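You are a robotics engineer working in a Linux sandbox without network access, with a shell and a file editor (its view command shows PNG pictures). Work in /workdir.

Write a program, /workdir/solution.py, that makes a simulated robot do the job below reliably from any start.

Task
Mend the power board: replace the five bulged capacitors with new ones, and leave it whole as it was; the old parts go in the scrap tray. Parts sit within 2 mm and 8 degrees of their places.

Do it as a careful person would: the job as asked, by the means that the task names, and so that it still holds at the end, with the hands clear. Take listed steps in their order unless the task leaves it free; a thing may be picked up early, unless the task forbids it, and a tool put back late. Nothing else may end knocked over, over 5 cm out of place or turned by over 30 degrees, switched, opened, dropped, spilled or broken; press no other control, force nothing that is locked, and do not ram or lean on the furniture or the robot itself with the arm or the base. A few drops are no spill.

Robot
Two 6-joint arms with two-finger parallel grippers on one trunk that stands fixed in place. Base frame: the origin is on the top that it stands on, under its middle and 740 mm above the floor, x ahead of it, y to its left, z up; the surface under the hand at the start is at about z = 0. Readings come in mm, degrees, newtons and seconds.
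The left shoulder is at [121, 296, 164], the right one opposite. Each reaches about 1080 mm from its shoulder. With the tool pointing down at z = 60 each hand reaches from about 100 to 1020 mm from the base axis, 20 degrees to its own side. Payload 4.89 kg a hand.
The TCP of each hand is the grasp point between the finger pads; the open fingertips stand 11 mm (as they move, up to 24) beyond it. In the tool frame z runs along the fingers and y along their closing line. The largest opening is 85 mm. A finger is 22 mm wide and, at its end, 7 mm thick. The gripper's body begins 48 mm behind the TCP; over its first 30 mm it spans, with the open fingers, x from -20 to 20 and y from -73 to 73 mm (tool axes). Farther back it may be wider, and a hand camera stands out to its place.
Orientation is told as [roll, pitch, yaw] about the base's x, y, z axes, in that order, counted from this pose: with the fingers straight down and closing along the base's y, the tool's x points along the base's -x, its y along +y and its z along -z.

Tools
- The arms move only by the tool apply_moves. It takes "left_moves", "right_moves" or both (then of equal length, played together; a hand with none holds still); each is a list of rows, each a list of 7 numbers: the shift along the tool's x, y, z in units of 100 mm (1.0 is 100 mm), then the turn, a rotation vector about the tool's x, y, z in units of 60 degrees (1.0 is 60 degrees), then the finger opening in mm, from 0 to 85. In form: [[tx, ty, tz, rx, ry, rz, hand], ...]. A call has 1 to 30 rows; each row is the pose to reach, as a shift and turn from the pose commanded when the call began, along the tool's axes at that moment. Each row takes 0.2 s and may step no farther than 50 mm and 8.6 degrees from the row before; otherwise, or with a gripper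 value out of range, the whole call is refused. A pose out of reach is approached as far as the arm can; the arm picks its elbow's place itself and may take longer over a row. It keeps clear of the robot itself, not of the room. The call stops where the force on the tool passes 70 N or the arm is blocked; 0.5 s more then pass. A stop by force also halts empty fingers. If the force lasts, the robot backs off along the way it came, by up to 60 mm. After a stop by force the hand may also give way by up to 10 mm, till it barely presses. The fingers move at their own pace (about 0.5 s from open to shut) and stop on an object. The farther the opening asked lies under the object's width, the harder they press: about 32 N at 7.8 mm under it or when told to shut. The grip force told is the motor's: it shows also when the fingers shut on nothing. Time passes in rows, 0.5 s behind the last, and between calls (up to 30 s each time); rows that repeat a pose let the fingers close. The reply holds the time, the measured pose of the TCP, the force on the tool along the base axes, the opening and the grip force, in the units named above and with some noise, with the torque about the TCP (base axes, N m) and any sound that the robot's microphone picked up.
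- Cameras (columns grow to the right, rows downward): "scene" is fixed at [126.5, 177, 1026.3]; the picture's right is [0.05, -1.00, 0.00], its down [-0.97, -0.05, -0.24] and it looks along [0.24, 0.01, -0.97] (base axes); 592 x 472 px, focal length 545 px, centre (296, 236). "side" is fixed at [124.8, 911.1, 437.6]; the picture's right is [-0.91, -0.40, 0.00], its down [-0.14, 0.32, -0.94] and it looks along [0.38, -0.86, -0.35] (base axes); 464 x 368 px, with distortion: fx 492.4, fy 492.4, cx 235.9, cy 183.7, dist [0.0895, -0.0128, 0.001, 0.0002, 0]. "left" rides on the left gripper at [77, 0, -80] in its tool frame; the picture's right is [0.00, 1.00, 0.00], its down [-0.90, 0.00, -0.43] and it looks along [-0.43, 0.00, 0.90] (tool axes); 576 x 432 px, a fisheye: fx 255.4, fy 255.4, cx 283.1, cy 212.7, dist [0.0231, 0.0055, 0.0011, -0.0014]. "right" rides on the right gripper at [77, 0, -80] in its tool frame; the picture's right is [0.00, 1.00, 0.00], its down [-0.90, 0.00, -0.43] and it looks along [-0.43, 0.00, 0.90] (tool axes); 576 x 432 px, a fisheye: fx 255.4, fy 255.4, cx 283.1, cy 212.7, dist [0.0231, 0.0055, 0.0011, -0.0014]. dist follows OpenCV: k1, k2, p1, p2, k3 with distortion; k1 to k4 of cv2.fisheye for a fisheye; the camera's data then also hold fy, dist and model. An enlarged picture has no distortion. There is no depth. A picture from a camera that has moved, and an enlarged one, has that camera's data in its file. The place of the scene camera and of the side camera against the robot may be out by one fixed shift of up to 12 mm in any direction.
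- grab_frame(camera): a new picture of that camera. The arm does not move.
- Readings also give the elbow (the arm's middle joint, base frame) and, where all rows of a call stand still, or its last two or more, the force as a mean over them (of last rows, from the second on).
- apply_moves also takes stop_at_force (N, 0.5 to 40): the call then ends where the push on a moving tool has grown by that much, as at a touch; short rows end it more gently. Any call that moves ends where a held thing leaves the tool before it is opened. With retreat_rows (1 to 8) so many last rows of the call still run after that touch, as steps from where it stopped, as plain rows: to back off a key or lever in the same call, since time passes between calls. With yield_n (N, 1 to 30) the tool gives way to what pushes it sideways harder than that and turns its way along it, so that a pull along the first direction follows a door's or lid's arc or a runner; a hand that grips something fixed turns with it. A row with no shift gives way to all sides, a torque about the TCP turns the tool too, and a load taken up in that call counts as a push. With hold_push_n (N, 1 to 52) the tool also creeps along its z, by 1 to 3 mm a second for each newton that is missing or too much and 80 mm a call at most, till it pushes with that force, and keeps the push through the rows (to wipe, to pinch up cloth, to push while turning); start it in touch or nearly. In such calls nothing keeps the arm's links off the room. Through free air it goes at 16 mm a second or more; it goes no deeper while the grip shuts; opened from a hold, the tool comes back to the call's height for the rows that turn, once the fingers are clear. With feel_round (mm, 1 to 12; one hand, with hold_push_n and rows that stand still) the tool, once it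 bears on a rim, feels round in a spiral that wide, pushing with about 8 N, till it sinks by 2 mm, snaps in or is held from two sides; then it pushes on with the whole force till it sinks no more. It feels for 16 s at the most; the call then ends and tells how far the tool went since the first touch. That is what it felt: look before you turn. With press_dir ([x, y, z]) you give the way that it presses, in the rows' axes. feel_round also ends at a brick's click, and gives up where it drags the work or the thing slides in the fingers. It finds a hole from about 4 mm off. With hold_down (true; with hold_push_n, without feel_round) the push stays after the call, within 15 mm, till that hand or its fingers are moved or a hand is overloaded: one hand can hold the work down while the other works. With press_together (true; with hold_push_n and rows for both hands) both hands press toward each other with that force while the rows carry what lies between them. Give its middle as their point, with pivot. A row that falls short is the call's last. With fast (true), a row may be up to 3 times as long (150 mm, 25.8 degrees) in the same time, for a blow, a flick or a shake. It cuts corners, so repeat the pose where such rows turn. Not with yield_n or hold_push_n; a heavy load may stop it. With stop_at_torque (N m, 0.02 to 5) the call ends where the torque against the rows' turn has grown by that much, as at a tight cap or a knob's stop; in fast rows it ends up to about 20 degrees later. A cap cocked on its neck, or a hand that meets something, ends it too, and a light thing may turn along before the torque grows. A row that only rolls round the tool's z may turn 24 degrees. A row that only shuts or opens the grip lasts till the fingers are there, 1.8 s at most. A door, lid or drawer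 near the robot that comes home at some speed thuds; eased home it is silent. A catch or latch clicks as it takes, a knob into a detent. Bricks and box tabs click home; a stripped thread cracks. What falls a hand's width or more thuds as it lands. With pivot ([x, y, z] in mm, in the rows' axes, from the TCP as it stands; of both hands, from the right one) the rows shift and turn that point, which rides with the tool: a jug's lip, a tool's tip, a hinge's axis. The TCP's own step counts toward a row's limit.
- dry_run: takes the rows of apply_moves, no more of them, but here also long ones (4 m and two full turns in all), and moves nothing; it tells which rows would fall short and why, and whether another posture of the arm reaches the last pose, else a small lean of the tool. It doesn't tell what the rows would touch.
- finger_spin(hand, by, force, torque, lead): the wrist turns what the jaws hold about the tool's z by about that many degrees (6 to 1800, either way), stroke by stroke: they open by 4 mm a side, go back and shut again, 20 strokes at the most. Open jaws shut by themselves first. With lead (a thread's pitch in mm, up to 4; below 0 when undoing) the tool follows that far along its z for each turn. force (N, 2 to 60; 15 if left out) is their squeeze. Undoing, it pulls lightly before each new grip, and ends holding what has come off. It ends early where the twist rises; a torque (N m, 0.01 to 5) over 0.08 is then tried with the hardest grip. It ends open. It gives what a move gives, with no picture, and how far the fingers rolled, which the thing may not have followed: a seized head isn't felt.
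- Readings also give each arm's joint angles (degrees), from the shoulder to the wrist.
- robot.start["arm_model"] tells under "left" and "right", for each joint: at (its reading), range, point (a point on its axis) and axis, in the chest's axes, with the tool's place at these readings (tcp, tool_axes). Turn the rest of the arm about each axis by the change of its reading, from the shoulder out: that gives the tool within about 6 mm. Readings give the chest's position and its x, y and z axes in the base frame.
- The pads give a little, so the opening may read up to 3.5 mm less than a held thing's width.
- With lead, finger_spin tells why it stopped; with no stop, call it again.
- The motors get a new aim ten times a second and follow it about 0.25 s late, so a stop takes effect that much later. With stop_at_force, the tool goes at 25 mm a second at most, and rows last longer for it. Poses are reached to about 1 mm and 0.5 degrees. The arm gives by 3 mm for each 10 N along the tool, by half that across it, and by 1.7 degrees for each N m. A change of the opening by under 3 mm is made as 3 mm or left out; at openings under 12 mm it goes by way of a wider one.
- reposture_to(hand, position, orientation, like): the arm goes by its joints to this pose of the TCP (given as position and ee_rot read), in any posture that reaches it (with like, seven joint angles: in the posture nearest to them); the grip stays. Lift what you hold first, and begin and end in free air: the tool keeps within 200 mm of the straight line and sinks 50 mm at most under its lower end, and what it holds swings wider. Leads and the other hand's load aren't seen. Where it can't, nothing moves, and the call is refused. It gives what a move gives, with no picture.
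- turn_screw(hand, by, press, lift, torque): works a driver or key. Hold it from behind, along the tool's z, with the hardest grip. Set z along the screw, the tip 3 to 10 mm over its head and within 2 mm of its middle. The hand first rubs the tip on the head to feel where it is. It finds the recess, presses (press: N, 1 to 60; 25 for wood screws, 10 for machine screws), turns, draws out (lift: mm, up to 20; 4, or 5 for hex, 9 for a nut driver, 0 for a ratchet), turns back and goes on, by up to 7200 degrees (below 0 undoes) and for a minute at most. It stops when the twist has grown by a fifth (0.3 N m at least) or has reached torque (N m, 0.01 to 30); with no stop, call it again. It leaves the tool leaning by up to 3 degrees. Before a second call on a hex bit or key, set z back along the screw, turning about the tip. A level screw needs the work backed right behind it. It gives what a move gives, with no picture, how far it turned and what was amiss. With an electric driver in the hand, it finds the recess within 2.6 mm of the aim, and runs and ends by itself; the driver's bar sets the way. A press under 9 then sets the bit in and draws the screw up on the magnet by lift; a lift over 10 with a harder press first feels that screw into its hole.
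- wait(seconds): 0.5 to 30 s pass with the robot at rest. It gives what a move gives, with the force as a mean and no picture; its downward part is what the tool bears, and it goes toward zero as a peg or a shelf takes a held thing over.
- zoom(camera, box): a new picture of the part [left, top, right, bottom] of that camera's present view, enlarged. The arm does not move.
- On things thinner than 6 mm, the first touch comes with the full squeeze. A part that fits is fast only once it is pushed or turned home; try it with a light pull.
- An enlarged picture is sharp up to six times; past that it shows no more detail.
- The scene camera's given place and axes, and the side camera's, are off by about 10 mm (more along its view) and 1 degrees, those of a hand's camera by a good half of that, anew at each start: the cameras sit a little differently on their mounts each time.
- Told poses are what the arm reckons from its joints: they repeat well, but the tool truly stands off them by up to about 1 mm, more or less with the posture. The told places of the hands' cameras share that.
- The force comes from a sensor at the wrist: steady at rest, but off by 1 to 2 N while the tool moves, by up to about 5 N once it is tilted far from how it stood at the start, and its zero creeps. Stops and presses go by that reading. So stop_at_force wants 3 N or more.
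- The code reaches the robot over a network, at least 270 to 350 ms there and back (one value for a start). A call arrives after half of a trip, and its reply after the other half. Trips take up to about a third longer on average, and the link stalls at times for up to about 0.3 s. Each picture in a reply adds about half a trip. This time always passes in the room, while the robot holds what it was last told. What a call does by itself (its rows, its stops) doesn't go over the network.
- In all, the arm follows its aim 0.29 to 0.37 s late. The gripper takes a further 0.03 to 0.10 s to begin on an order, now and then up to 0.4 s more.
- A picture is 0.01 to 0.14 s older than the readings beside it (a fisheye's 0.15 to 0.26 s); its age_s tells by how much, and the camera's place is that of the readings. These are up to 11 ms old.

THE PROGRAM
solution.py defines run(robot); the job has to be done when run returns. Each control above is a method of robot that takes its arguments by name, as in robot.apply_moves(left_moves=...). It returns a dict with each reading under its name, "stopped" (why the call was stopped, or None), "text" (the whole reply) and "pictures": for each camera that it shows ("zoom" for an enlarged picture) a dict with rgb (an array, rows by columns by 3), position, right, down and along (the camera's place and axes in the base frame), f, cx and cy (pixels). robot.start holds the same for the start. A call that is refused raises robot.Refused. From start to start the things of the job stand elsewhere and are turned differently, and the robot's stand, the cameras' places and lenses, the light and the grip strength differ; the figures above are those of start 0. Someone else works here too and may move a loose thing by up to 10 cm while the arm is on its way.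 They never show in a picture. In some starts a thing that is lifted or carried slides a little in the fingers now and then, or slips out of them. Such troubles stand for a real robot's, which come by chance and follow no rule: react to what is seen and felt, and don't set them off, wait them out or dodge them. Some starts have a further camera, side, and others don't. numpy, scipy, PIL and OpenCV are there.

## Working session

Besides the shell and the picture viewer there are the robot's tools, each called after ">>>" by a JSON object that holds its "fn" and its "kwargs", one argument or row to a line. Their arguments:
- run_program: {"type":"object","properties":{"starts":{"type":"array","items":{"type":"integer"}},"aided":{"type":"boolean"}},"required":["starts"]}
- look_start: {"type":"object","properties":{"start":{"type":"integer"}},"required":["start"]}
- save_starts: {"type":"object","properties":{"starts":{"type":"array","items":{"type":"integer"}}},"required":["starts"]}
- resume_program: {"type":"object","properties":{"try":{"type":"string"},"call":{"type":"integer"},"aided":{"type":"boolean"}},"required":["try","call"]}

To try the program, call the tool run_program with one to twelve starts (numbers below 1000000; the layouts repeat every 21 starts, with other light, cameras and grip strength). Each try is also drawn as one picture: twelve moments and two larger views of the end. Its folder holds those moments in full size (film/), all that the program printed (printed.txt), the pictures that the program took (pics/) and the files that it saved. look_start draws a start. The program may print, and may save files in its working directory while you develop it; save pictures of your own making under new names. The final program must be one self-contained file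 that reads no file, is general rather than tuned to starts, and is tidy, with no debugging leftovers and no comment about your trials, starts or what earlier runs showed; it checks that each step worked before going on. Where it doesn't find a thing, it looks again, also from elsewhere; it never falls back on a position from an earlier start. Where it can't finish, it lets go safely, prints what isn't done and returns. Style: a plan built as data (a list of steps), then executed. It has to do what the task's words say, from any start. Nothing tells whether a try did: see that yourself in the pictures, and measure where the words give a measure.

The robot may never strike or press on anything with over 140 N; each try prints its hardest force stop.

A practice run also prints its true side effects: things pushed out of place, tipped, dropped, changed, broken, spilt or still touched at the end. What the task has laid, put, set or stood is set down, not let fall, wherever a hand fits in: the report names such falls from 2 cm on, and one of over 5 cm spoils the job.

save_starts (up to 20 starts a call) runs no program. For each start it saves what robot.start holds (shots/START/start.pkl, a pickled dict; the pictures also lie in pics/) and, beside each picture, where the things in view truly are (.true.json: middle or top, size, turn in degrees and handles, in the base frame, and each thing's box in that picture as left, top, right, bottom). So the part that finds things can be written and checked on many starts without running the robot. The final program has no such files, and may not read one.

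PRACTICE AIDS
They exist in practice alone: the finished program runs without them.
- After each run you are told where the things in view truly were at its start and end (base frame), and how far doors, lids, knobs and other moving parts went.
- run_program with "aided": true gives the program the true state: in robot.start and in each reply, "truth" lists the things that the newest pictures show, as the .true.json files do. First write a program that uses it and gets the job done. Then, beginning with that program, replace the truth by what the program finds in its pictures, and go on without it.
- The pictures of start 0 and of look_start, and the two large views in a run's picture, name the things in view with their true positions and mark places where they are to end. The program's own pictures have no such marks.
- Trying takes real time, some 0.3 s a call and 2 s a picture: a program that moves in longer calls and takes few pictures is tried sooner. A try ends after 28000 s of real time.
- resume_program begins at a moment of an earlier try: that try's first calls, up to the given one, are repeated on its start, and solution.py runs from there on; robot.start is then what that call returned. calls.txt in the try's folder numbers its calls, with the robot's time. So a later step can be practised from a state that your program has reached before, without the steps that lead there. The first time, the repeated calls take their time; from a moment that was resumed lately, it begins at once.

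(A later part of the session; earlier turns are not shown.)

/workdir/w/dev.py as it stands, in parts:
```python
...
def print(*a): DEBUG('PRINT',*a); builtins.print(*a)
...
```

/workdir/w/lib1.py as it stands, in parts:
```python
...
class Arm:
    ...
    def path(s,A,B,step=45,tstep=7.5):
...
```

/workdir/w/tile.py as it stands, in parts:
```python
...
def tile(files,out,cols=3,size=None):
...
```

View /workdir/runs/032_start109/film.png

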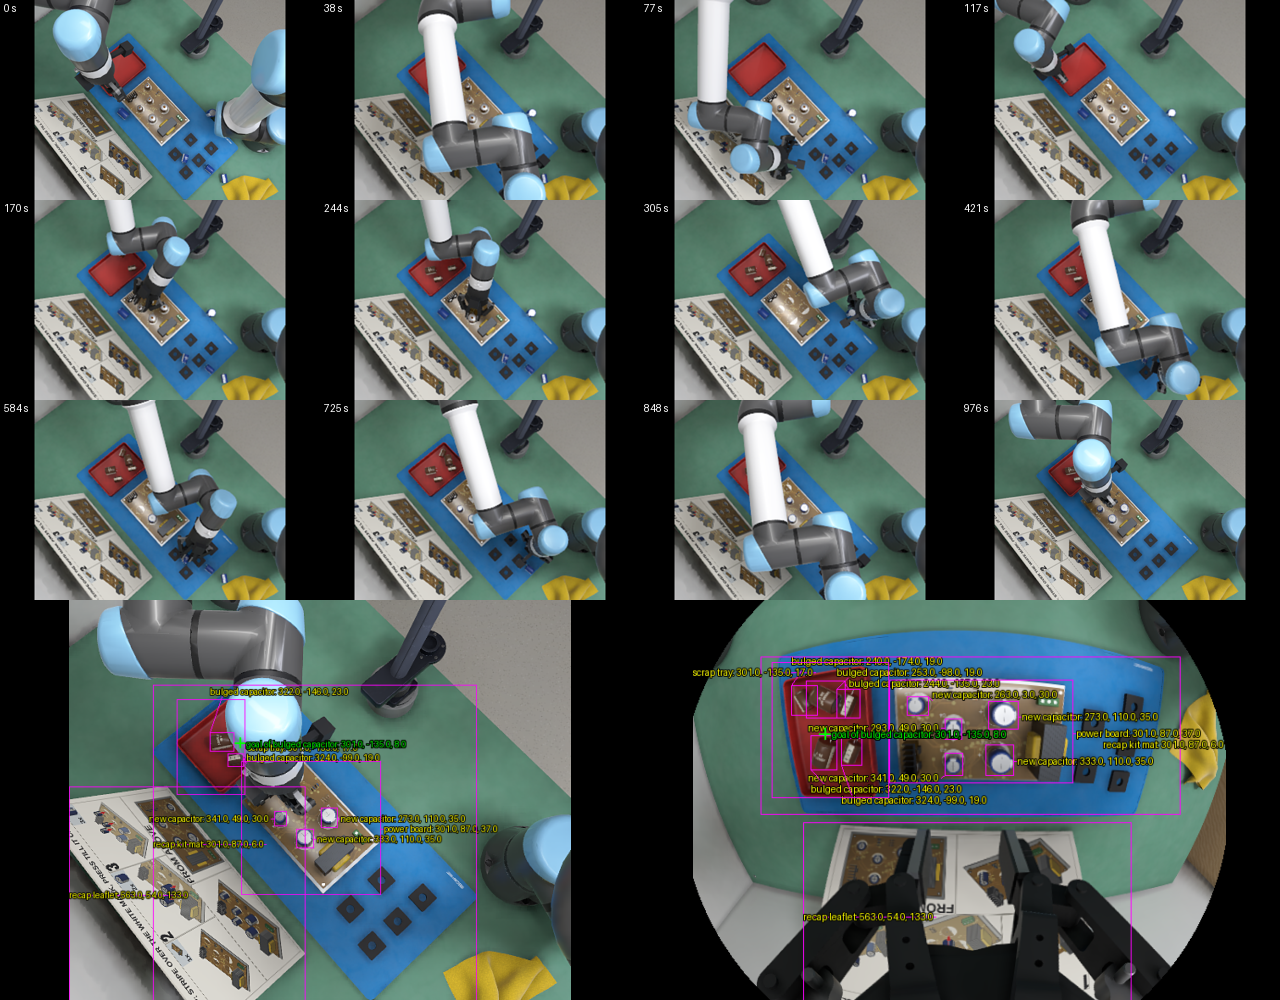

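```bash
cd /workdir; ls runs/032_start109/pics | wc -l; ls runs/032_start109/pics | head -8; cat w/tile.py; cd w; python3 - <<'EOF'
import glob,cv2,os
from tile import tile
fs=sorted(glob.glob('/workdir/runs/032_start109/pics/*zoom*.png')+glob.glob('/workdir/runs/032_start109/pics/*zoom*.jpg')); print(len(fs))
ims=[]
for f in fs[30:54]:
    im=cv2.imread(f); cv2.putText(im,os.path.basename(f),(5,30),0,1,(0,255,255),2); ims.append(im)
if ims: tile(ims,'/workdir/w/t.png',6,300)
EOF
```

```text
274
000_left.json
000_left.png
000_right.json
000_right.png
000_scene.json
000_scene.png
000_side.json
000_side.png
import sys, numpy as np, cv2, os
def tile(files,out,cols=3,size=None):
    ims=[]
    for f in files:
        im=cv2.imread(f) if isinstance(f,str) else f
        if size: 
            k=size/max(im.shape[:2]); im=cv2.resize(im,None,fx=k,fy=k,interpolation=cv2.INTER_AREA)
        im=np.ascontiguousarray(im)
        if isinstance(f,str): cv2.putText(im,os.path.basename(f)[:-4],(4,14),0,0.5,(0,255,255),1)
        ims.append(im)
    H=max(i.shape[0] for i in ims); W=max(i.shape[1] for i in ims)
    cols=min(cols,len(ims)); rows=-(-len(ims)//cols)
    c=np.zeros((rows*H,cols*W,3),np.uint8)
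    for k,im in enumerate(ims):
        c[k//cols*H:k//cols*H+im.shape[0],k%cols*W:k%cols*W+im.shape[1]]=im
    cv2.imwrite(out,c)
if __name__=='__main__':
    tile(sys.argv[3:],'w/t.png',int(sys.argv[1]),int(sys.argv[2]) or None)
113
```

View /workdir/w/t.png

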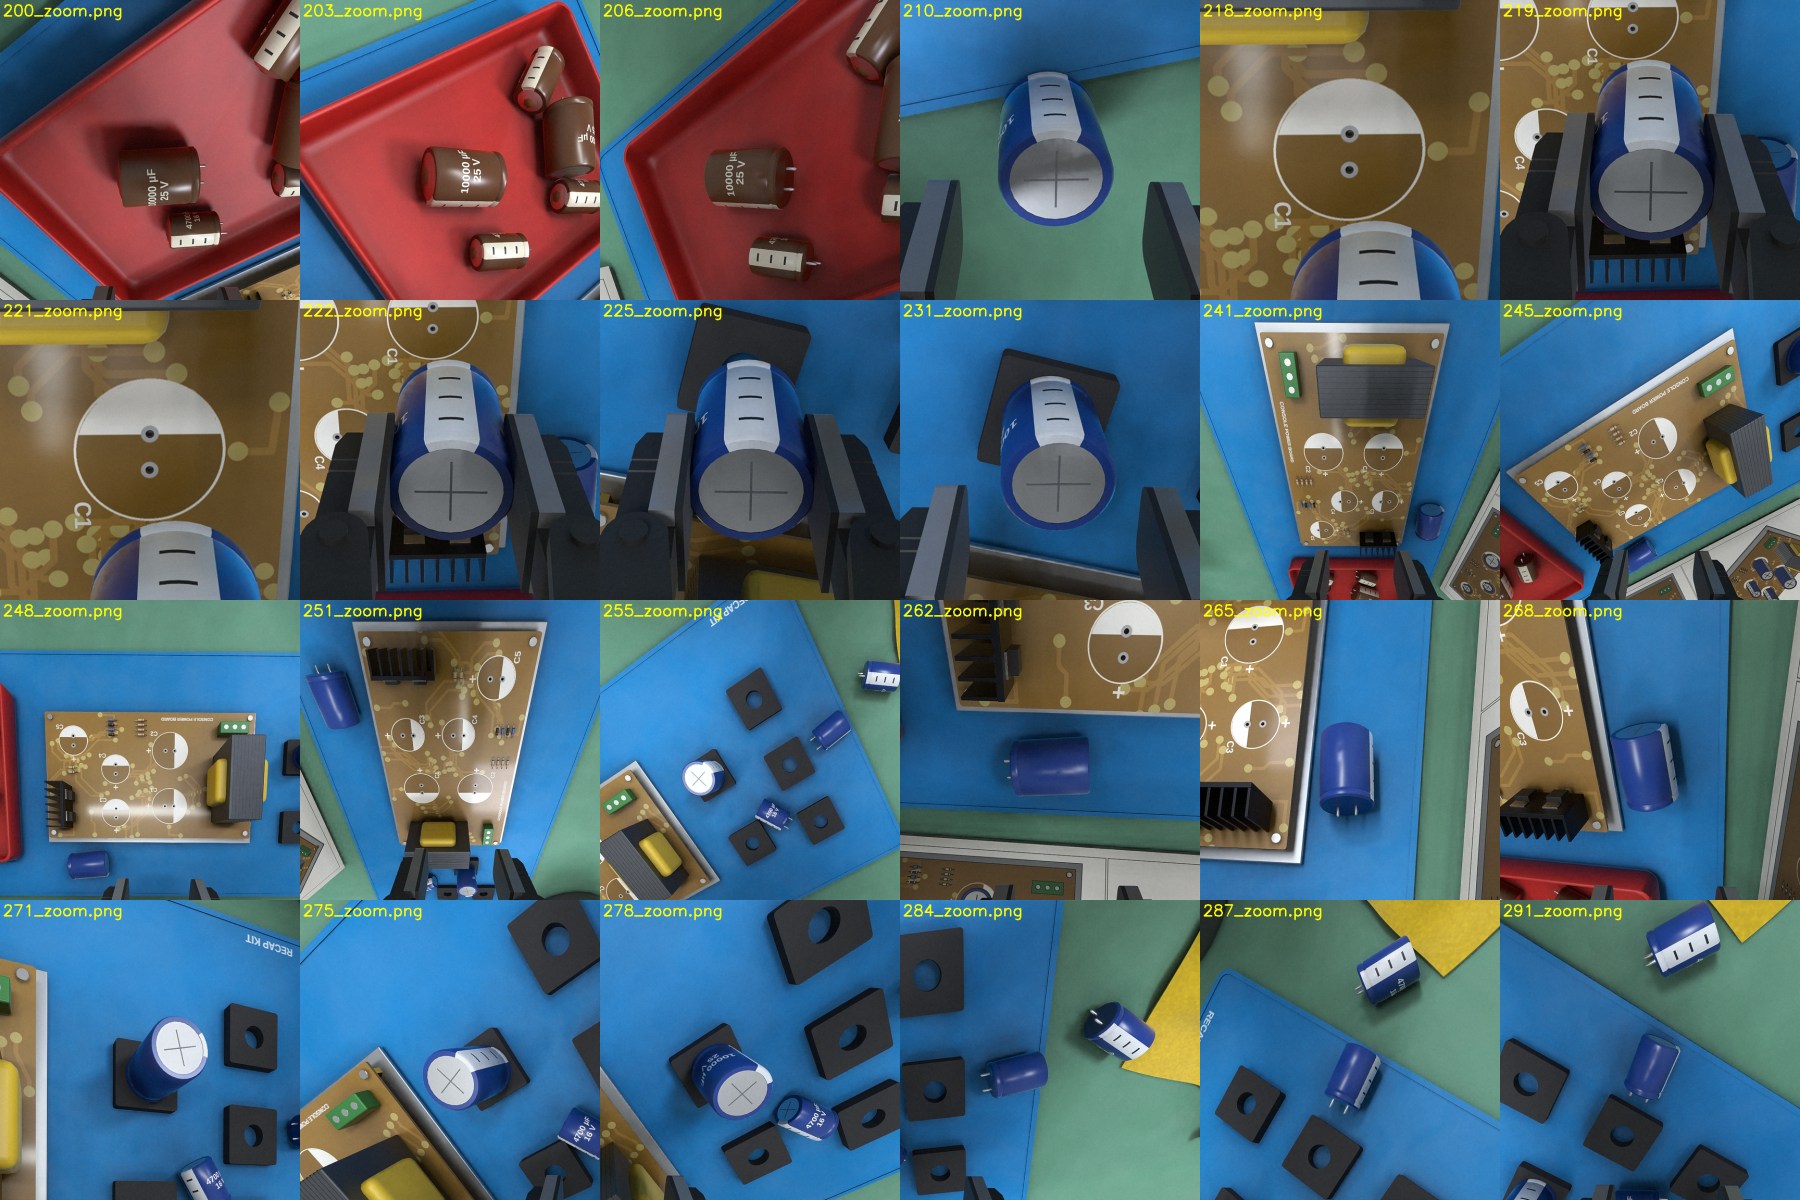

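```bash
cd /workdir && cmp solution.py w/final_v1.py && wc -l solution.py && grep -n "open(\|pickle\|truth\|imwrite" solution.py | head
```

```text
1637 solution.py
```

>>> {"fn": "run_program", "kwargs": {
  "starts": [116,117,118,119,120,121,122,123,124,125]
}}

```text
start 116: the program ran to its end; ended at 912 s after 460 calls; force stops 0; side effects: none; picture: runs/033_start116/film.png
truly, at the start (base frame, mm): new capacitor middle [503.0, 98.0, 17.0], turned 130.0 degrees; new capacitor middle [278.0, 208.0, 19.0], turned 89.0 degrees; new capacitor middle [466.0, 335.0, 15.0], turned 165.0 degrees; new capacitor middle [226.0, 316.0, 15.0], turned -44.0 degrees; new capacitor middle [306.0, 390.0, 11.0], turned -45.0 degrees; bulged capacitor middle [382.0, 58.0, 35.0], turned -90.0 degrees; bulged capacitor middle [322.0, 58.0, 35.0], turned -90.0 degrees; bulged capacitor middle [390.0, -2.0, 30.0], turned -90.0 degrees; bulged capacitor middle [342.0, -2.0, 30.0], turned -90.0 degrees; bulged capacitor middle [312.0, -48.0, 30.0], turned -90.0 degrees; scrap top [350.0, -186.0, 8.0], turned -90.0 degrees; recap leaflet middle [622.0, 18.0, 133.0], turned -94.0 degrees; power board middle [350.0, 36.0, 37.0], turned -90.0 degrees; recap kit mat middle [350.0, 36.0, 6.0], turned -90.0 degrees; scrap tray middle [350.0, -186.0, 17.0], turned -90.0 degrees; microfibre cloth middle [335.0, 512.0, 15.0], its own corners [[419.0, 480.0, 9.0], [357.0, 535.0, 1.0], [215.0, 560.0, 1.0], [356.0, 409.0, 1.0]], 26% lying open
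truly, at the end (base frame, mm): new capacitor middle [323.0, 60.0, 35.0], turned -90.0 degrees; new capacitor middle [383.0, 60.0, 35.0], turned -90.0 degrees; new capacitor middle [343.0, -1.0, 30.0], turned -90.0 degrees; new capacitor middle [391.0, -1.0, 30.0], turned -90.0 degrees; new capacitor middle [313.0, -47.0, 30.0], turned -90.0 degrees; bulged capacitor middle [338.0, -162.0, 23.0], turned 89.0 degrees; bulged capacitor middle [389.0, -165.0, 23.0], turned -90.0 degrees; bulged capacitor middle [399.0, -213.0, 19.0], turned 30.0 degrees; bulged capacitor middle [316.0, -230.0, 19.0], turned -60.0 degrees; bulged capacitor middle [290.0, -170.0, 19.0], turned -150.0 degrees; scrap top [351.0, -185.0, 8.0], turned -90.0 degrees; power board middle [351.0, 37.0, 37.0], turned -90.0 degrees; recap kit mat middle [351.0, 37.0, 6.0], turned -90.0 degrees; recap leaflet middle [622.0, 18.0, 133.0], turned -94.0 degrees; scrap tray middle [351.0, -185.0, 17.0], turned -90.0 degrees
All five capacitors are replaced.

start 117: the program ran to its end; ended at 779 s after 423 calls; force stops 0; side effects: none; picture: runs/033_start117/film.png
truly, at the start (base frame, mm): new capacitor middle [510.0, -109.0, 15.0], turned 19.0 degrees; new capacitor middle [293.0, 102.0, 25.0], turned -111.0 degrees; new capacitor middle [404.0, 244.0, 15.0], turned 92.0 degrees; new capacitor middle [240.0, 295.0, 11.0], turned -111.0 degrees; new capacitor middle [227.0, 252.0, 15.0], turned 36.0 degrees; bulged capacitor middle [382.0, -42.0, 35.0], turned -90.0 degrees; bulged capacitor middle [322.0, -42.0, 35.0], turned -90.0 degrees; bulged capacitor middle [390.0, -102.0, 30.0], turned -90.0 degrees; bulged capacitor middle [342.0, -102.0, 30.0], turned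 -90.0 degrees; bulged capacitor middle [312.0, -148.0, 30.0], turned -90.0 degrees; scrap top [350.0, -286.0, 8.0], turned -90.0 degrees; recap leaflet middle [625.0, -64.0, 133.0], turned -90.0 degrees; scrap tray middle [350.0, -286.0, 17.0], turned -90.0 degrees; power board middle [350.0, -64.0, 37.0], turned -90.0 degrees; recap kit mat middle [350.0, -64.0, 6.0], turned -90.0 degrees; microfibre cloth middle [335.0, 412.0, 15.0], its own corners [[419.0, 380.0, 9.0], [357.0, 435.0, 1.0], [215.0, 460.0, 1.0], [357.0, 309.0, 1.0]], 26% lying open
truly, at the end (base frame, mm): new capacitor middle [323.0, -41.0, 35.0], turned -90.0 degrees; new capacitor middle [383.0, -41.0, 35.0], turned -90.0 degrees; new capacitor middle [391.0, -101.0, 30.0], turned -90.0 degrees; new capacitor middle [313.0, -147.0, 30.0], turned -90.0 degrees; new capacitor middle [343.0, -101.0, 30.0], turned -90.0 degrees; bulged capacitor middle [367.0, -308.0, 23.0], turned -180.0 degrees; bulged capacitor middle [385.0, -261.0, 23.0], turned -150.0 degrees; bulged capacitor middle [304.0, -313.0, 19.0], turned -61.0 degrees; bulged capacitor middle [297.0, -268.0, 19.0], turned -150.0 degrees; bulged capacitor middle [413.0, -308.0, 19.0], turned 151.0 degrees; scrap top [351.0, -286.0, 8.0], turned -90.0 degrees; power board middle [351.0, -63.0, 37.0], turned -90.0 degrees; recap kit mat middle [351.0, -64.0, 6.0], turned -90.0 degrees; recap leaflet middle [625.0, -64.0, 133.0], turned -90.0 degrees; scrap tray middle [351.0, -286.0, 17.0], turned -90.0 degrees; microfibre cloth middle [335.0, 412.0, 15.0], its own corners [[419.0, 380.0, 9.0], [357.0, 435.0, 1.0], [215.0, 460.0, 1.0], [357.0, 309.0, 1.0]], 26% lying open
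All five capacitors are replaced.

start 118: the program ran to its end; ended at 1200 s after 662 calls; force stops 0; side effects: none; picture: runs/033_start118/film.png
truly, at the start (base frame, mm): new capacitor middle [355.0, 211.0, 28.0], turned 0.0 degrees; new capacitor middle [191.0, 278.0, 19.0], turned -61.0 degrees; new capacitor middle [359.0, 393.0, 11.0], turned -177.0 degrees; new capacitor middle [206.0, 381.0, 11.0], turned -6.0 degrees; new capacitor middle [301.0, 311.0, 20.0], turned 90.0 degrees; bulged capacitor middle [332.0, 58.0, 35.0], turned -90.0 degrees; bulged capacitor middle [272.0, 58.0, 35.0], turned -90.0 degrees; bulged capacitor middle [340.0, -2.0, 30.0], turned -90.0 degrees; bulged capacitor middle [292.0, -2.0, 30.0], turned -90.0 degrees; bulged capacitor middle [262.0, -48.0, 30.0], turned -90.0 degrees; scrap top [300.0, -186.0, 8.0], turned -90.0 degrees; recap leaflet middle [562.0, 106.0, 133.0], turned -91.0 degrees; power board middle [300.0, 36.0, 37.0], turned -90.0 degrees; recap kit mat middle [300.0, 36.0, 6.0], turned -90.0 degrees; scrap tray middle [300.0, -186.0, 17.0], turned -90.0 degrees; microfibre cloth middle [285.0, 512.0, 15.0], its own corners [[369.0, 480.0, 9.0], [307.0, 535.0, 1.0], [165.0, 560.0, 1.0], [307.0, 409.0, 1.0]], 26% lying open
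truly, at the end (base frame, mm): new capacitor middle [333.0, 59.0, 35.0], turned -90.0 degrees; new capacitor middle [273.0, 59.0, 35.0], turned -90.0 degrees; new capacitor middle [293.0, -1.0, 30.0], turned -90.0 degrees; new capacitor middle [263.0, -47.0, 30.0], turned -90.0 degrees; new capacitor middle [341.0, -1.0, 30.0], turned -90.0 degrees; bulged capacitor middle [300.0, -161.0, 23.0], turned -150.0 degrees; bulged capacitor middle [336.0, -213.0, 23.0], turned -90.0 degrees; bulged capacitor middle [250.0, -150.0, 19.0], turned -120.0 degrees; bulged capacitor middle [349.0, -147.0, 19.0], turned -120.0 degrees; bulged capacitor middle [239.0, -211.0, 19.0], turned -150.0 degrees; scrap top [301.0, -185.0, 8.0], turned -90.0 degrees; power board middle [301.0, 37.0, 37.0], turned -90.0 degrees; recap kit mat middle [301.0, 37.0, 6.0], turned -90.0 degrees; recap leaflet middle [562.0, 106.0, 133.0], turned -91.0 degrees; scrap tray middle [301.0, -185.0, 17.0], turned -90.0 degrees
fit a new C2: the part slipped out of the fingers
fit a new C2: a part is not where it was
fit a new C4: the part slipped out of the fingers
fit a new C4: the part slipped out of the fingers
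fit a new C4: a part is not where it was
All five capacitors are replaced.

start 119: the program ran to its end; ended at 837 s after 435 calls; force stops 0; side effects: none; picture: runs/033_start119/film.png
truly, at the start (base frame, mm): new capacitor middle [374.0, 193.0, 19.0], turned -63.0 degrees; new capacitor middle [314.0, 330.0, 15.0], turned 179.0 degrees; new capacitor middle [516.0, 252.0, 11.0], turned -86.0 degrees; new capacitor middle [284.0, 328.0, 11.0], turned -179.0 degrees; new capacitor middle [246.0, 214.0, 15.0], turned 91.0 degrees; bulged capacitor middle [382.0, 8.0, 35.0], turned -90.0 degrees; bulged capacitor middle [322.0, 8.0, 35.0], turned -90.0 degrees; bulged capacitor middle [390.0, -52.0, 30.0], turned -90.0 degrees; bulged capacitor middle [342.0, -52.0, 30.0], turned -90.0 degrees; bulged capacitor middle [312.0, -98.0, 30.0], turned -90.0 degrees; scrap top [350.0, -236.0, 8.0], turned -90.0 degrees; recap leaflet middle [634.0, -19.0, 133.0], turned -90.0 degrees; scrap tray middle [350.0, -236.0, 17.0], turned -90.0 degrees; microfibre cloth middle [335.0, 462.0, 15.0], its own corners [[419.0, 430.0, 9.0], [357.0, 485.0, 1.0], [215.0, 510.0, 1.0], [357.0, 359.0, 1.0]], 26% lying open; power board middle [350.0, -14.0, 37.0], turned -90.0 degrees; recap kit mat middle [350.0, -14.0, 6.0], turned -90.0 degrees
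truly, at the end (base frame, mm): new capacitor middle [383.0, 9.0, 35.0], turned -90.0 degrees; new capacitor middle [323.0, 9.0, 35.0], turned -90.0 degrees; new capacitor middle [343.0, -51.0, 30.0], turned -90.0 degrees; new capacitor middle [314.0, -97.0, 30.0], turned -90.0 degrees; new capacitor middle [392.0, -51.0, 30.0], turned -90.0 degrees; bulged capacitor middle [360.0, -224.0, 23.0], turned -150.0 degrees; bulged capacitor middle [301.0, -262.0, 23.0], turned -90.0 degrees; bulged capacitor middle [411.0, -211.0, 19.0], turned 30.0 degrees; bulged capacitor middle [292.0, -211.0, 19.0], turned -30.0 degrees; bulged capacitor middle [400.0, -271.0, 19.0], turned -120.0 degrees; scrap top [351.0, -235.0, 8.0], turned -90.0 degrees; power board middle [351.0, -13.0, 37.0], turned -90.0 degrees; recap kit mat middle [351.0, -13.0, 6.0], turned -90.0 degrees; recap leaflet middle [634.0, -19.0, 133.0], turned -90.0 degrees; scrap tray middle [351.0, -235.0, 17.0], turned -90.0 degrees
All five capacitors are replaced.

start 120: the program ran to its end; ended at 1490 s after 845 calls; force stops 0; side effects: rc new3 on the floor; picture: runs/033_start120/film.png
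truly, at the start (base frame, mm): new capacitor middle [462.0, 146.0, 22.0], turned -5.0 degrees; new capacitor middle [355.0, 388.0, 19.0], turned -175.0 degrees; new capacitor middle [421.0, 357.0, 15.0], turned 70.0 degrees; new capacitor middle [190.0, 433.0, 11.0], turned -7.0 degrees; new capacitor middle [285.0, 320.0, 22.0], turned 180.0 degrees; bulged capacitor middle [332.0, 108.0, 35.0], turned -90.0 degrees; bulged capacitor middle [272.0, 108.0, 35.0], turned -90.0 degrees; bulged capacitor middle [340.0, 48.0, 30.0], turned -90.0 degrees; bulged capacitor middle [292.0, 48.0, 30.0], turned -90.0 degrees; bulged capacitor middle [262.0, 2.0, 30.0], turned -90.0 degrees; scrap top [300.0, -136.0, 8.0], turned -90.0 degrees; recap leaflet middle [576.0, 97.0, 133.0], turned -89.0 degrees; power board middle [300.0, 86.0, 37.0], turned -90.0 degrees; recap kit mat middle [300.0, 86.0, 6.0], turned -90.0 degrees; microfibre cloth middle [285.0, 562.0, 15.0], its own corners [[369.0, 530.0, 9.0], [307.0, 585.0, 1.0], [165.0, 610.0, 1.0], [307.0, 459.0, 1.0]], 26% lying open; scrap tray middle [300.0, -136.0, 17.0], turned -90.0 degrees
truly, at the end (base frame, mm): new capacitor middle [273.0, 109.0, 35.0], turned -90.0 degrees; new capacitor middle [333.0, 109.0, 35.0], turned -90.0 degrees; new capacitor middle [293.0, 49.0, 30.0], turned -90.0 degrees; new capacitor middle [-219.0, -92.0, -729.0], turned -50.0 degrees; new capacitor middle [341.0, 49.0, 30.0], turned -90.0 degrees; bulged capacitor middle [291.0, -113.0, 23.0], turned -90.0 degrees; bulged capacitor middle [313.0, -162.0, 23.0], turned 30.0 degrees; bulged capacitor middle [254.0, -172.0, 19.0], turned -60.0 degrees; bulged capacitor middle [359.0, -113.0, 19.0], turned -90.0 degrees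; bulged capacitor middle [237.0, -109.0, 19.0], turned -150.0 degrees; scrap top [300.0, -135.0, 8.0], turned -90.0 degrees; power board middle [301.0, 87.0, 37.0], turned -90.0 degrees; recap kit mat middle [301.0, 87.0, 6.0], turned -90.0 degrees; scrap tray middle [300.0, -135.0, 17.0], turned -90.0 degrees; recap leaflet middle [601.0, 93.0, 133.0], turned -91.0 degrees
fit a new C1: a part is not where it was
fit a new C5: the part slipped out of the fingers
fit a new C5: no small new part is in sight
fit a new C5: no small new part is in sight
fit a new C5: no small new part is in sight
fit a new C5: no small new part is in sight
fit a new C5: no small new part is in sight
fit a new C5: the arm was held up on its way
fit a new C5: the arm was held up on its way
fit a new C5: no small new part is in sight
Not done: fit a new C5; check the new C1 once more; check the new C2 once more; check the new C3 once more; check the new C4 once more; withdraw

start 121: the program ran to its end; ended at 860 s after 470 calls; force stops 0; side effects: none; picture: runs/033_start121/film.png
truly, at the start (base frame, mm): new capacitor middle [415.0, 119.0, 26.0], turned -177.0 degrees; new capacitor middle [426.0, 192.0, 19.0], turned 173.0 degrees; new capacitor middle [247.0, 108.0, 15.0], turned -95.0 degrees; new capacitor middle [257.0, 138.0, 18.0], turned -122.0 degrees; new capacitor middle [296.0, 105.0, 15.0], turned 15.0 degrees; bulged capacitor middle [382.0, -92.0, 35.0], turned -90.0 degrees; bulged capacitor middle [322.0, -92.0, 35.0], turned -90.0 degrees; bulged capacitor middle [390.0, -152.0, 30.0], turned -90.0 degrees; bulged capacitor middle [342.0, -152.0, 30.0], turned -90.0 degrees; bulged capacitor middle [312.0, -198.0, 30.0], turned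 -90.0 degrees; scrap top [350.0, -336.0, 8.0], turned -90.0 degrees; recap leaflet middle [620.0, -19.0, 133.0], turned -89.0 degrees; microfibre cloth middle [335.0, 362.0, 15.0], its own corners [[419.0, 330.0, 9.0], [357.0, 385.0, 1.0], [215.0, 410.0, 1.0], [356.0, 259.0, 1.0]], 26% lying open; scrap tray middle [350.0, -336.0, 17.0], turned -90.0 degrees; power board middle [350.0, -114.0, 37.0], turned -90.0 degrees
truly, at the end (base frame, mm): new capacitor middle [383.0, -91.0, 35.0], turned -90.0 degrees; new capacitor middle [323.0, -91.0, 35.0], turned -90.0 degrees; new capacitor middle [343.0, -151.0, 30.0], turned -90.0 degrees; new capacitor middle [391.0, -151.0, 30.0], turned -90.0 degrees; new capacitor middle [314.0, -197.0, 30.0], turned -90.0 degrees; bulged capacitor middle [397.0, -314.0, 23.0], turned -90.0 degrees; bulged capacitor middle [303.0, -327.0, 23.0], turned 0.0 degrees; bulged capacitor middle [312.0, -374.0, 19.0], turned -60.0 degrees; bulged capacitor middle [391.0, -367.0, 19.0], turned 94.0 degrees; bulged capacitor middle [426.0, -370.0, 19.0], turned 150.0 degrees; scrap top [351.0, -335.0, 8.0], turned -90.0 degrees; power board middle [351.0, -113.0, 37.0], turned -90.0 degrees; recap kit mat middle [351.0, -113.0, 6.0], turned -90.0 degrees; recap leaflet middle [620.0, -19.0, 133.0], turned -89.0 degrees; microfibre cloth middle [335.0, 362.0, 15.0], its own corners [[419.0, 330.0, 9.0], [357.0, 385.0, 1.0], [215.0, 410.0, 1.0], [356.0, 259.0, 1.0]], 26% lying open
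fit a new C5: the part met something on its way down
fit a new C5: the part met something on its way down
All five capacitors are replaced.

start 122: the program ran to its end; ended at 850 s after 446 calls; force stops 0; side effects: none; picture: runs/033_start122/film.png
truly, at the start (base frame, mm): new capacitor middle [464.0, 148.0, 19.0], turned -23.0 degrees; new capacitor middle [419.0, 284.0, 15.0], turned 167.0 degrees; new capacitor middle [198.0, 192.0, 11.0], turned 169.0 degrees; new capacitor middle [358.0, 136.0, 15.0], turned 102.0 degrees; new capacitor middle [283.0, 279.0, 11.0], turned 22.0 degrees; bulged capacitor middle [382.0, -42.0, 35.0], turned -90.0 degrees; bulged capacitor middle [322.0, -42.0, 35.0], turned -90.0 degrees; bulged capacitor middle [390.0, -102.0, 30.0], turned -90.0 degrees; bulged capacitor middle [342.0, -102.0, 30.0], turned -90.0 degrees; bulged capacitor middle [312.0, -148.0, 30.0], turned -90.0 degrees; scrap top [350.0, -286.0, 8.0], turned -90.0 degrees; recap leaflet middle [623.0, 1.0, 133.0], turned -91.0 degrees; power board middle [350.0, -64.0, 37.0], turned -90.0 degrees; recap kit mat middle [350.0, -64.0, 6.0], turned -90.0 degrees; scrap tray middle [350.0, -286.0, 17.0], turned -90.0 degrees
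truly, at the end (base frame, mm): new capacitor middle [383.0, -41.0, 35.0], turned -90.0 degrees; new capacitor middle [323.0, -41.0, 35.0], turned -90.0 degrees; new capacitor middle [344.0, -101.0, 30.0], turned -90.0 degrees; new capacitor middle [392.0, -101.0, 30.0], turned -90.0 degrees; new capacitor middle [314.0, -147.0, 30.0], turned -90.0 degrees; bulged capacitor middle [295.0, -284.0, 23.0], turned -149.0 degrees; bulged capacitor middle [391.0, -294.0, 23.0], turned -179.0 degrees; bulged capacitor middle [374.0, -247.0, 19.0], turned -120.0 degrees; bulged capacitor middle [312.0, -319.0, 19.0], turned -60.0 degrees; bulged capacitor middle [302.0, -247.0, 19.0], turned 60.0 degrees; scrap top [351.0, -285.0, 8.0], turned -90.0 degrees; power board middle [351.0, -63.0, 37.0], turned -90.0 degrees; recap kit mat middle [351.0, -63.0, 6.0], turned -90.0 degrees; recap leaflet middle [623.0, 1.0, 133.0], turned -91.0 degrees; scrap tray middle [351.0, -285.0, 17.0], turned -90.0 degrees; microfibre cloth middle [335.0, 412.0, 15.0], its own corners [[419.0, 380.0, 9.0], [357.0, 435.0, 1.0], [215.0, 460.0, 1.0], [357.0, 309.0, 1.0]], 26% lying open
All five capacitors are replaced.

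start 123: the program ran to its end; ended at 948 s after 488 calls; force stops 0; side effects: none; picture: runs/033_start123/film.png
truly, at the start (base frame, mm): new capacitor middle [380.0, 252.0, 19.0], turned -33.0 degrees; new capacitor middle [224.0, -41.0, 19.0], turned -159.0 degrees; new capacitor middle [364.0, 331.0, 15.0], turned -4.0 degrees; new capacitor middle [291.0, 410.0, 11.0], turned -140.0 degrees; new capacitor middle [376.0, 387.0, 11.0], turned 16.0 degrees; bulged capacitor middle [382.0, 58.0, 35.0], turned -90.0 degrees; bulged capacitor middle [322.0, 58.0, 35.0], turned -90.0 degrees; bulged capacitor middle [390.0, -2.0, 30.0], turned -90.0 degrees; bulged capacitor middle [342.0, -2.0, 30.0], turned -90.0 degrees; bulged capacitor middle [312.0, -48.0, 30.0], turned -90.0 degrees; scrap top [350.0, -186.0, 8.0], turned -90.0 degrees; recap leaflet middle [614.0, 5.0, 133.0], turned -93.0 degrees; power board middle [350.0, 36.0, 37.0], turned -90.0 degrees; recap kit mat middle [350.0, 36.0, 6.0], turned -90.0 degrees; scrap tray middle [350.0, -186.0, 17.0], turned -90.0 degrees; microfibre cloth middle [335.0, 512.0, 15.0], its own corners [[419.0, 480.0, 9.0], [357.0, 535.0, 1.0], [215.0, 560.0, 1.0], [357.0, 409.0, 1.0]], 26% lying open
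truly, at the end (base frame, mm): new capacitor middle [323.0, 59.0, 35.0], turned -90.0 degrees; new capacitor middle [383.0, 59.0, 35.0], turned -90.0 degrees; new capacitor middle [391.0, -1.0, 30.0], turned -90.0 degrees; new capacitor middle [313.0, -47.0, 30.0], turned -90.0 degrees; new capacitor middle [343.0, -1.0, 30.0], turned -90.0 degrees; bulged capacitor middle [323.0, -219.0, 23.0], turned -150.0 degrees; bulged capacitor middle [389.0, -156.0, 23.0], turned -150.0 degrees; bulged capacitor middle [301.0, -162.0, 19.0], turned -90.0 degrees; bulged capacitor middle [289.0, -211.0, 19.0], turned -150.0 degrees; bulged capacitor middle [387.0, -225.0, 19.0], turned -70.0 degrees; scrap top [351.0, -185.0, 8.0], turned -90.0 degrees; power board middle [351.0, 37.0, 37.0], turned -90.0 degrees; recap kit mat middle [351.0, 37.0, 6.0], turned -90.0 degrees; recap leaflet middle [614.0, 5.0, 133.0], turned -93.0 degrees; scrap tray middle [351.0, -185.0, 17.0], turned -90.0 degrees
find the new parts: the arm was held up on its way
All five capacitors are replaced.

start 124: the program ran to its end; ended at 795 s after 423 calls; force stops 0; side effects: none; picture: runs/033_start124/film.png
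truly, at the start (base frame, mm): new capacitor middle [398.0, 200.0, 19.0], turned 48.0 degrees; new capacitor middle [265.0, 158.0, 19.0], turned 125.0 degrees; new capacitor middle [513.0, 235.0, 11.0], turned -110.0 degrees; new capacitor middle [223.0, 190.0, 15.0], turned 55.0 degrees; new capacitor middle [249.0, 242.0, 15.0], turned 70.0 degrees; bulged capacitor middle [382.0, 8.0, 35.0], turned -90.0 degrees; bulged capacitor middle [322.0, 8.0, 35.0], turned -90.0 degrees; bulged capacitor middle [390.0, -52.0, 30.0], turned -90.0 degrees; bulged capacitor middle [342.0, -52.0, 30.0], turned -90.0 degrees; bulged capacitor middle [312.0, -98.0, 30.0], turned -90.0 degrees; scrap top [350.0, -236.0, 8.0], turned -90.0 degrees; recap leaflet middle [622.0, -49.0, 133.0], turned -93.0 degrees; scrap tray middle [350.0, -236.0, 17.0], turned -90.0 degrees; power board middle [350.0, -14.0, 37.0], turned -90.0 degrees; recap kit mat middle [350.0, -14.0, 6.0], turned -90.0 degrees; microfibre cloth middle [335.0, 462.0, 15.0], its own corners [[419.0, 430.0, 9.0], [357.0, 485.0, 1.0], [215.0, 510.0, 1.0], [357.0, 359.0, 1.0]], 26% lying open
truly, at the end (base frame, mm): new capacitor middle [323.0, 9.0, 35.0], turned -90.0 degrees; new capacitor middle [383.0, 9.0, 35.0], turned -90.0 degrees; new capacitor middle [343.0, -51.0, 30.0], turned -90.0 degrees; new capacitor middle [313.0, -97.0, 30.0], turned -90.0 degrees; new capacitor middle [391.0, -51.0, 30.0], turned -90.0 degrees; bulged capacitor middle [399.0, -202.0, 23.0], turned -1.0 degrees; bulged capacitor middle [319.0, -210.0, 23.0], turned 58.0 degrees; bulged capacitor middle [388.0, -249.0, 19.0], turned 30.0 degrees; bulged capacitor middle [274.0, -203.0, 19.0], turned 151.0 degrees; bulged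 capacitor middle [300.0, -272.0, 19.0], turned 120.0 degrees; scrap top [351.0, -235.0, 8.0], turned -90.0 degrees; power board middle [351.0, -13.0, 37.0], turned -90.0 degrees; recap kit mat middle [351.0, -13.0, 6.0], turned -90.0 degrees; recap leaflet middle [622.0, -49.0, 133.0], turned -93.0 degrees; scrap tray middle [351.0, -235.0, 17.0], turned -90.0 degrees
fit a new C5: the part slipped out of the fingers
All five capacitors are replaced.

start 125: the program ran to its end; ended at 1164 s after 619 calls; force stops 0; side effects: none; picture: runs/033_start125/film.png
truly, at the start (base frame, mm): new capacitor middle [463.0, 261.0, 19.0], turned 87.0 degrees; new capacitor middle [440.0, 384.0, 19.0], turned 77.0 degrees; new capacitor middle [251.0, 273.0, 15.0], turned 142.0 degrees; new capacitor middle [251.0, 384.0, 15.0], turned -117.0 degrees; new capacitor middle [289.0, 447.0, 11.0], turned 89.0 degrees; bulged capacitor middle [382.0, 108.0, 35.0], turned -90.0 degrees; bulged capacitor middle [322.0, 108.0, 35.0], turned -90.0 degrees; bulged capacitor middle [390.0, 48.0, 30.0], turned -90.0 degrees; bulged capacitor middle [342.0, 48.0, 30.0], turned -90.0 degrees; bulged capacitor middle [312.0, 2.0, 30.0], turned -90.0 degrees; scrap top [350.0, -136.0, 8.0], turned -90.0 degrees; recap leaflet middle [615.0, 105.0, 133.0], turned -89.0 degrees; power board middle [350.0, 86.0, 37.0], turned -90.0 degrees; recap kit mat middle [350.0, 86.0, 6.0], turned -90.0 degrees; scrap tray middle [350.0, -136.0, 17.0], turned -90.0 degrees; microfibre cloth middle [335.0, 562.0, 15.0], its own corners [[419.0, 530.0, 9.0], [357.0, 585.0, 1.0], [215.0, 610.0, 1.0], [357.0, 459.0, 1.0]], 26% lying open
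truly, at the end (base frame, mm): new capacitor middle [323.0, 109.0, 35.0], turned -90.0 degrees; new capacitor middle [383.0, 109.0, 35.0], turned -90.0 degrees; new capacitor middle [391.0, 49.0, 30.0], turned -90.0 degrees; new capacitor middle [313.0, 3.0, 30.0], turned -90.0 degrees; new capacitor middle [343.0, 49.0, 30.0], turned -90.0 degrees; bulged capacitor middle [354.0, -159.0, 23.0], turned -90.0 degrees; bulged capacitor middle [401.0, -159.0, 23.0], turned 90.0 degrees; bulged capacitor middle [292.0, -115.0, 19.0], turned -150.0 degrees; bulged capacitor middle [372.0, -92.0, 19.0], turned -120.0 degrees; bulged capacitor middle [315.0, -163.0, 19.0], turned 0.0 degrees; scrap top [351.0, -135.0, 8.0], turned -90.0 degrees; power board middle [351.0, 87.0, 37.0], turned -90.0 degrees; recap kit mat middle [351.0, 87.0, 6.0], turned -90.0 degrees; scrap tray middle [351.0, -135.0, 17.0], turned -90.0 degrees; recap leaflet middle [615.0, 105.0, 133.0], turned -89.0 degrees
fit a new C2: a part is not where it was
fit a new C4: the part has shifted in the fingers
fit a new C4: there is no room to set the part down
fit a new C4: there is no room to set the part down
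fit a new C4: there is no room to set the part down
fit a new C4: there is no room to set the part down
fit a new C4: there is no room to set the part down
fit a new C4: the part slipped out of the fingers
All five capacitors are replaced.
```

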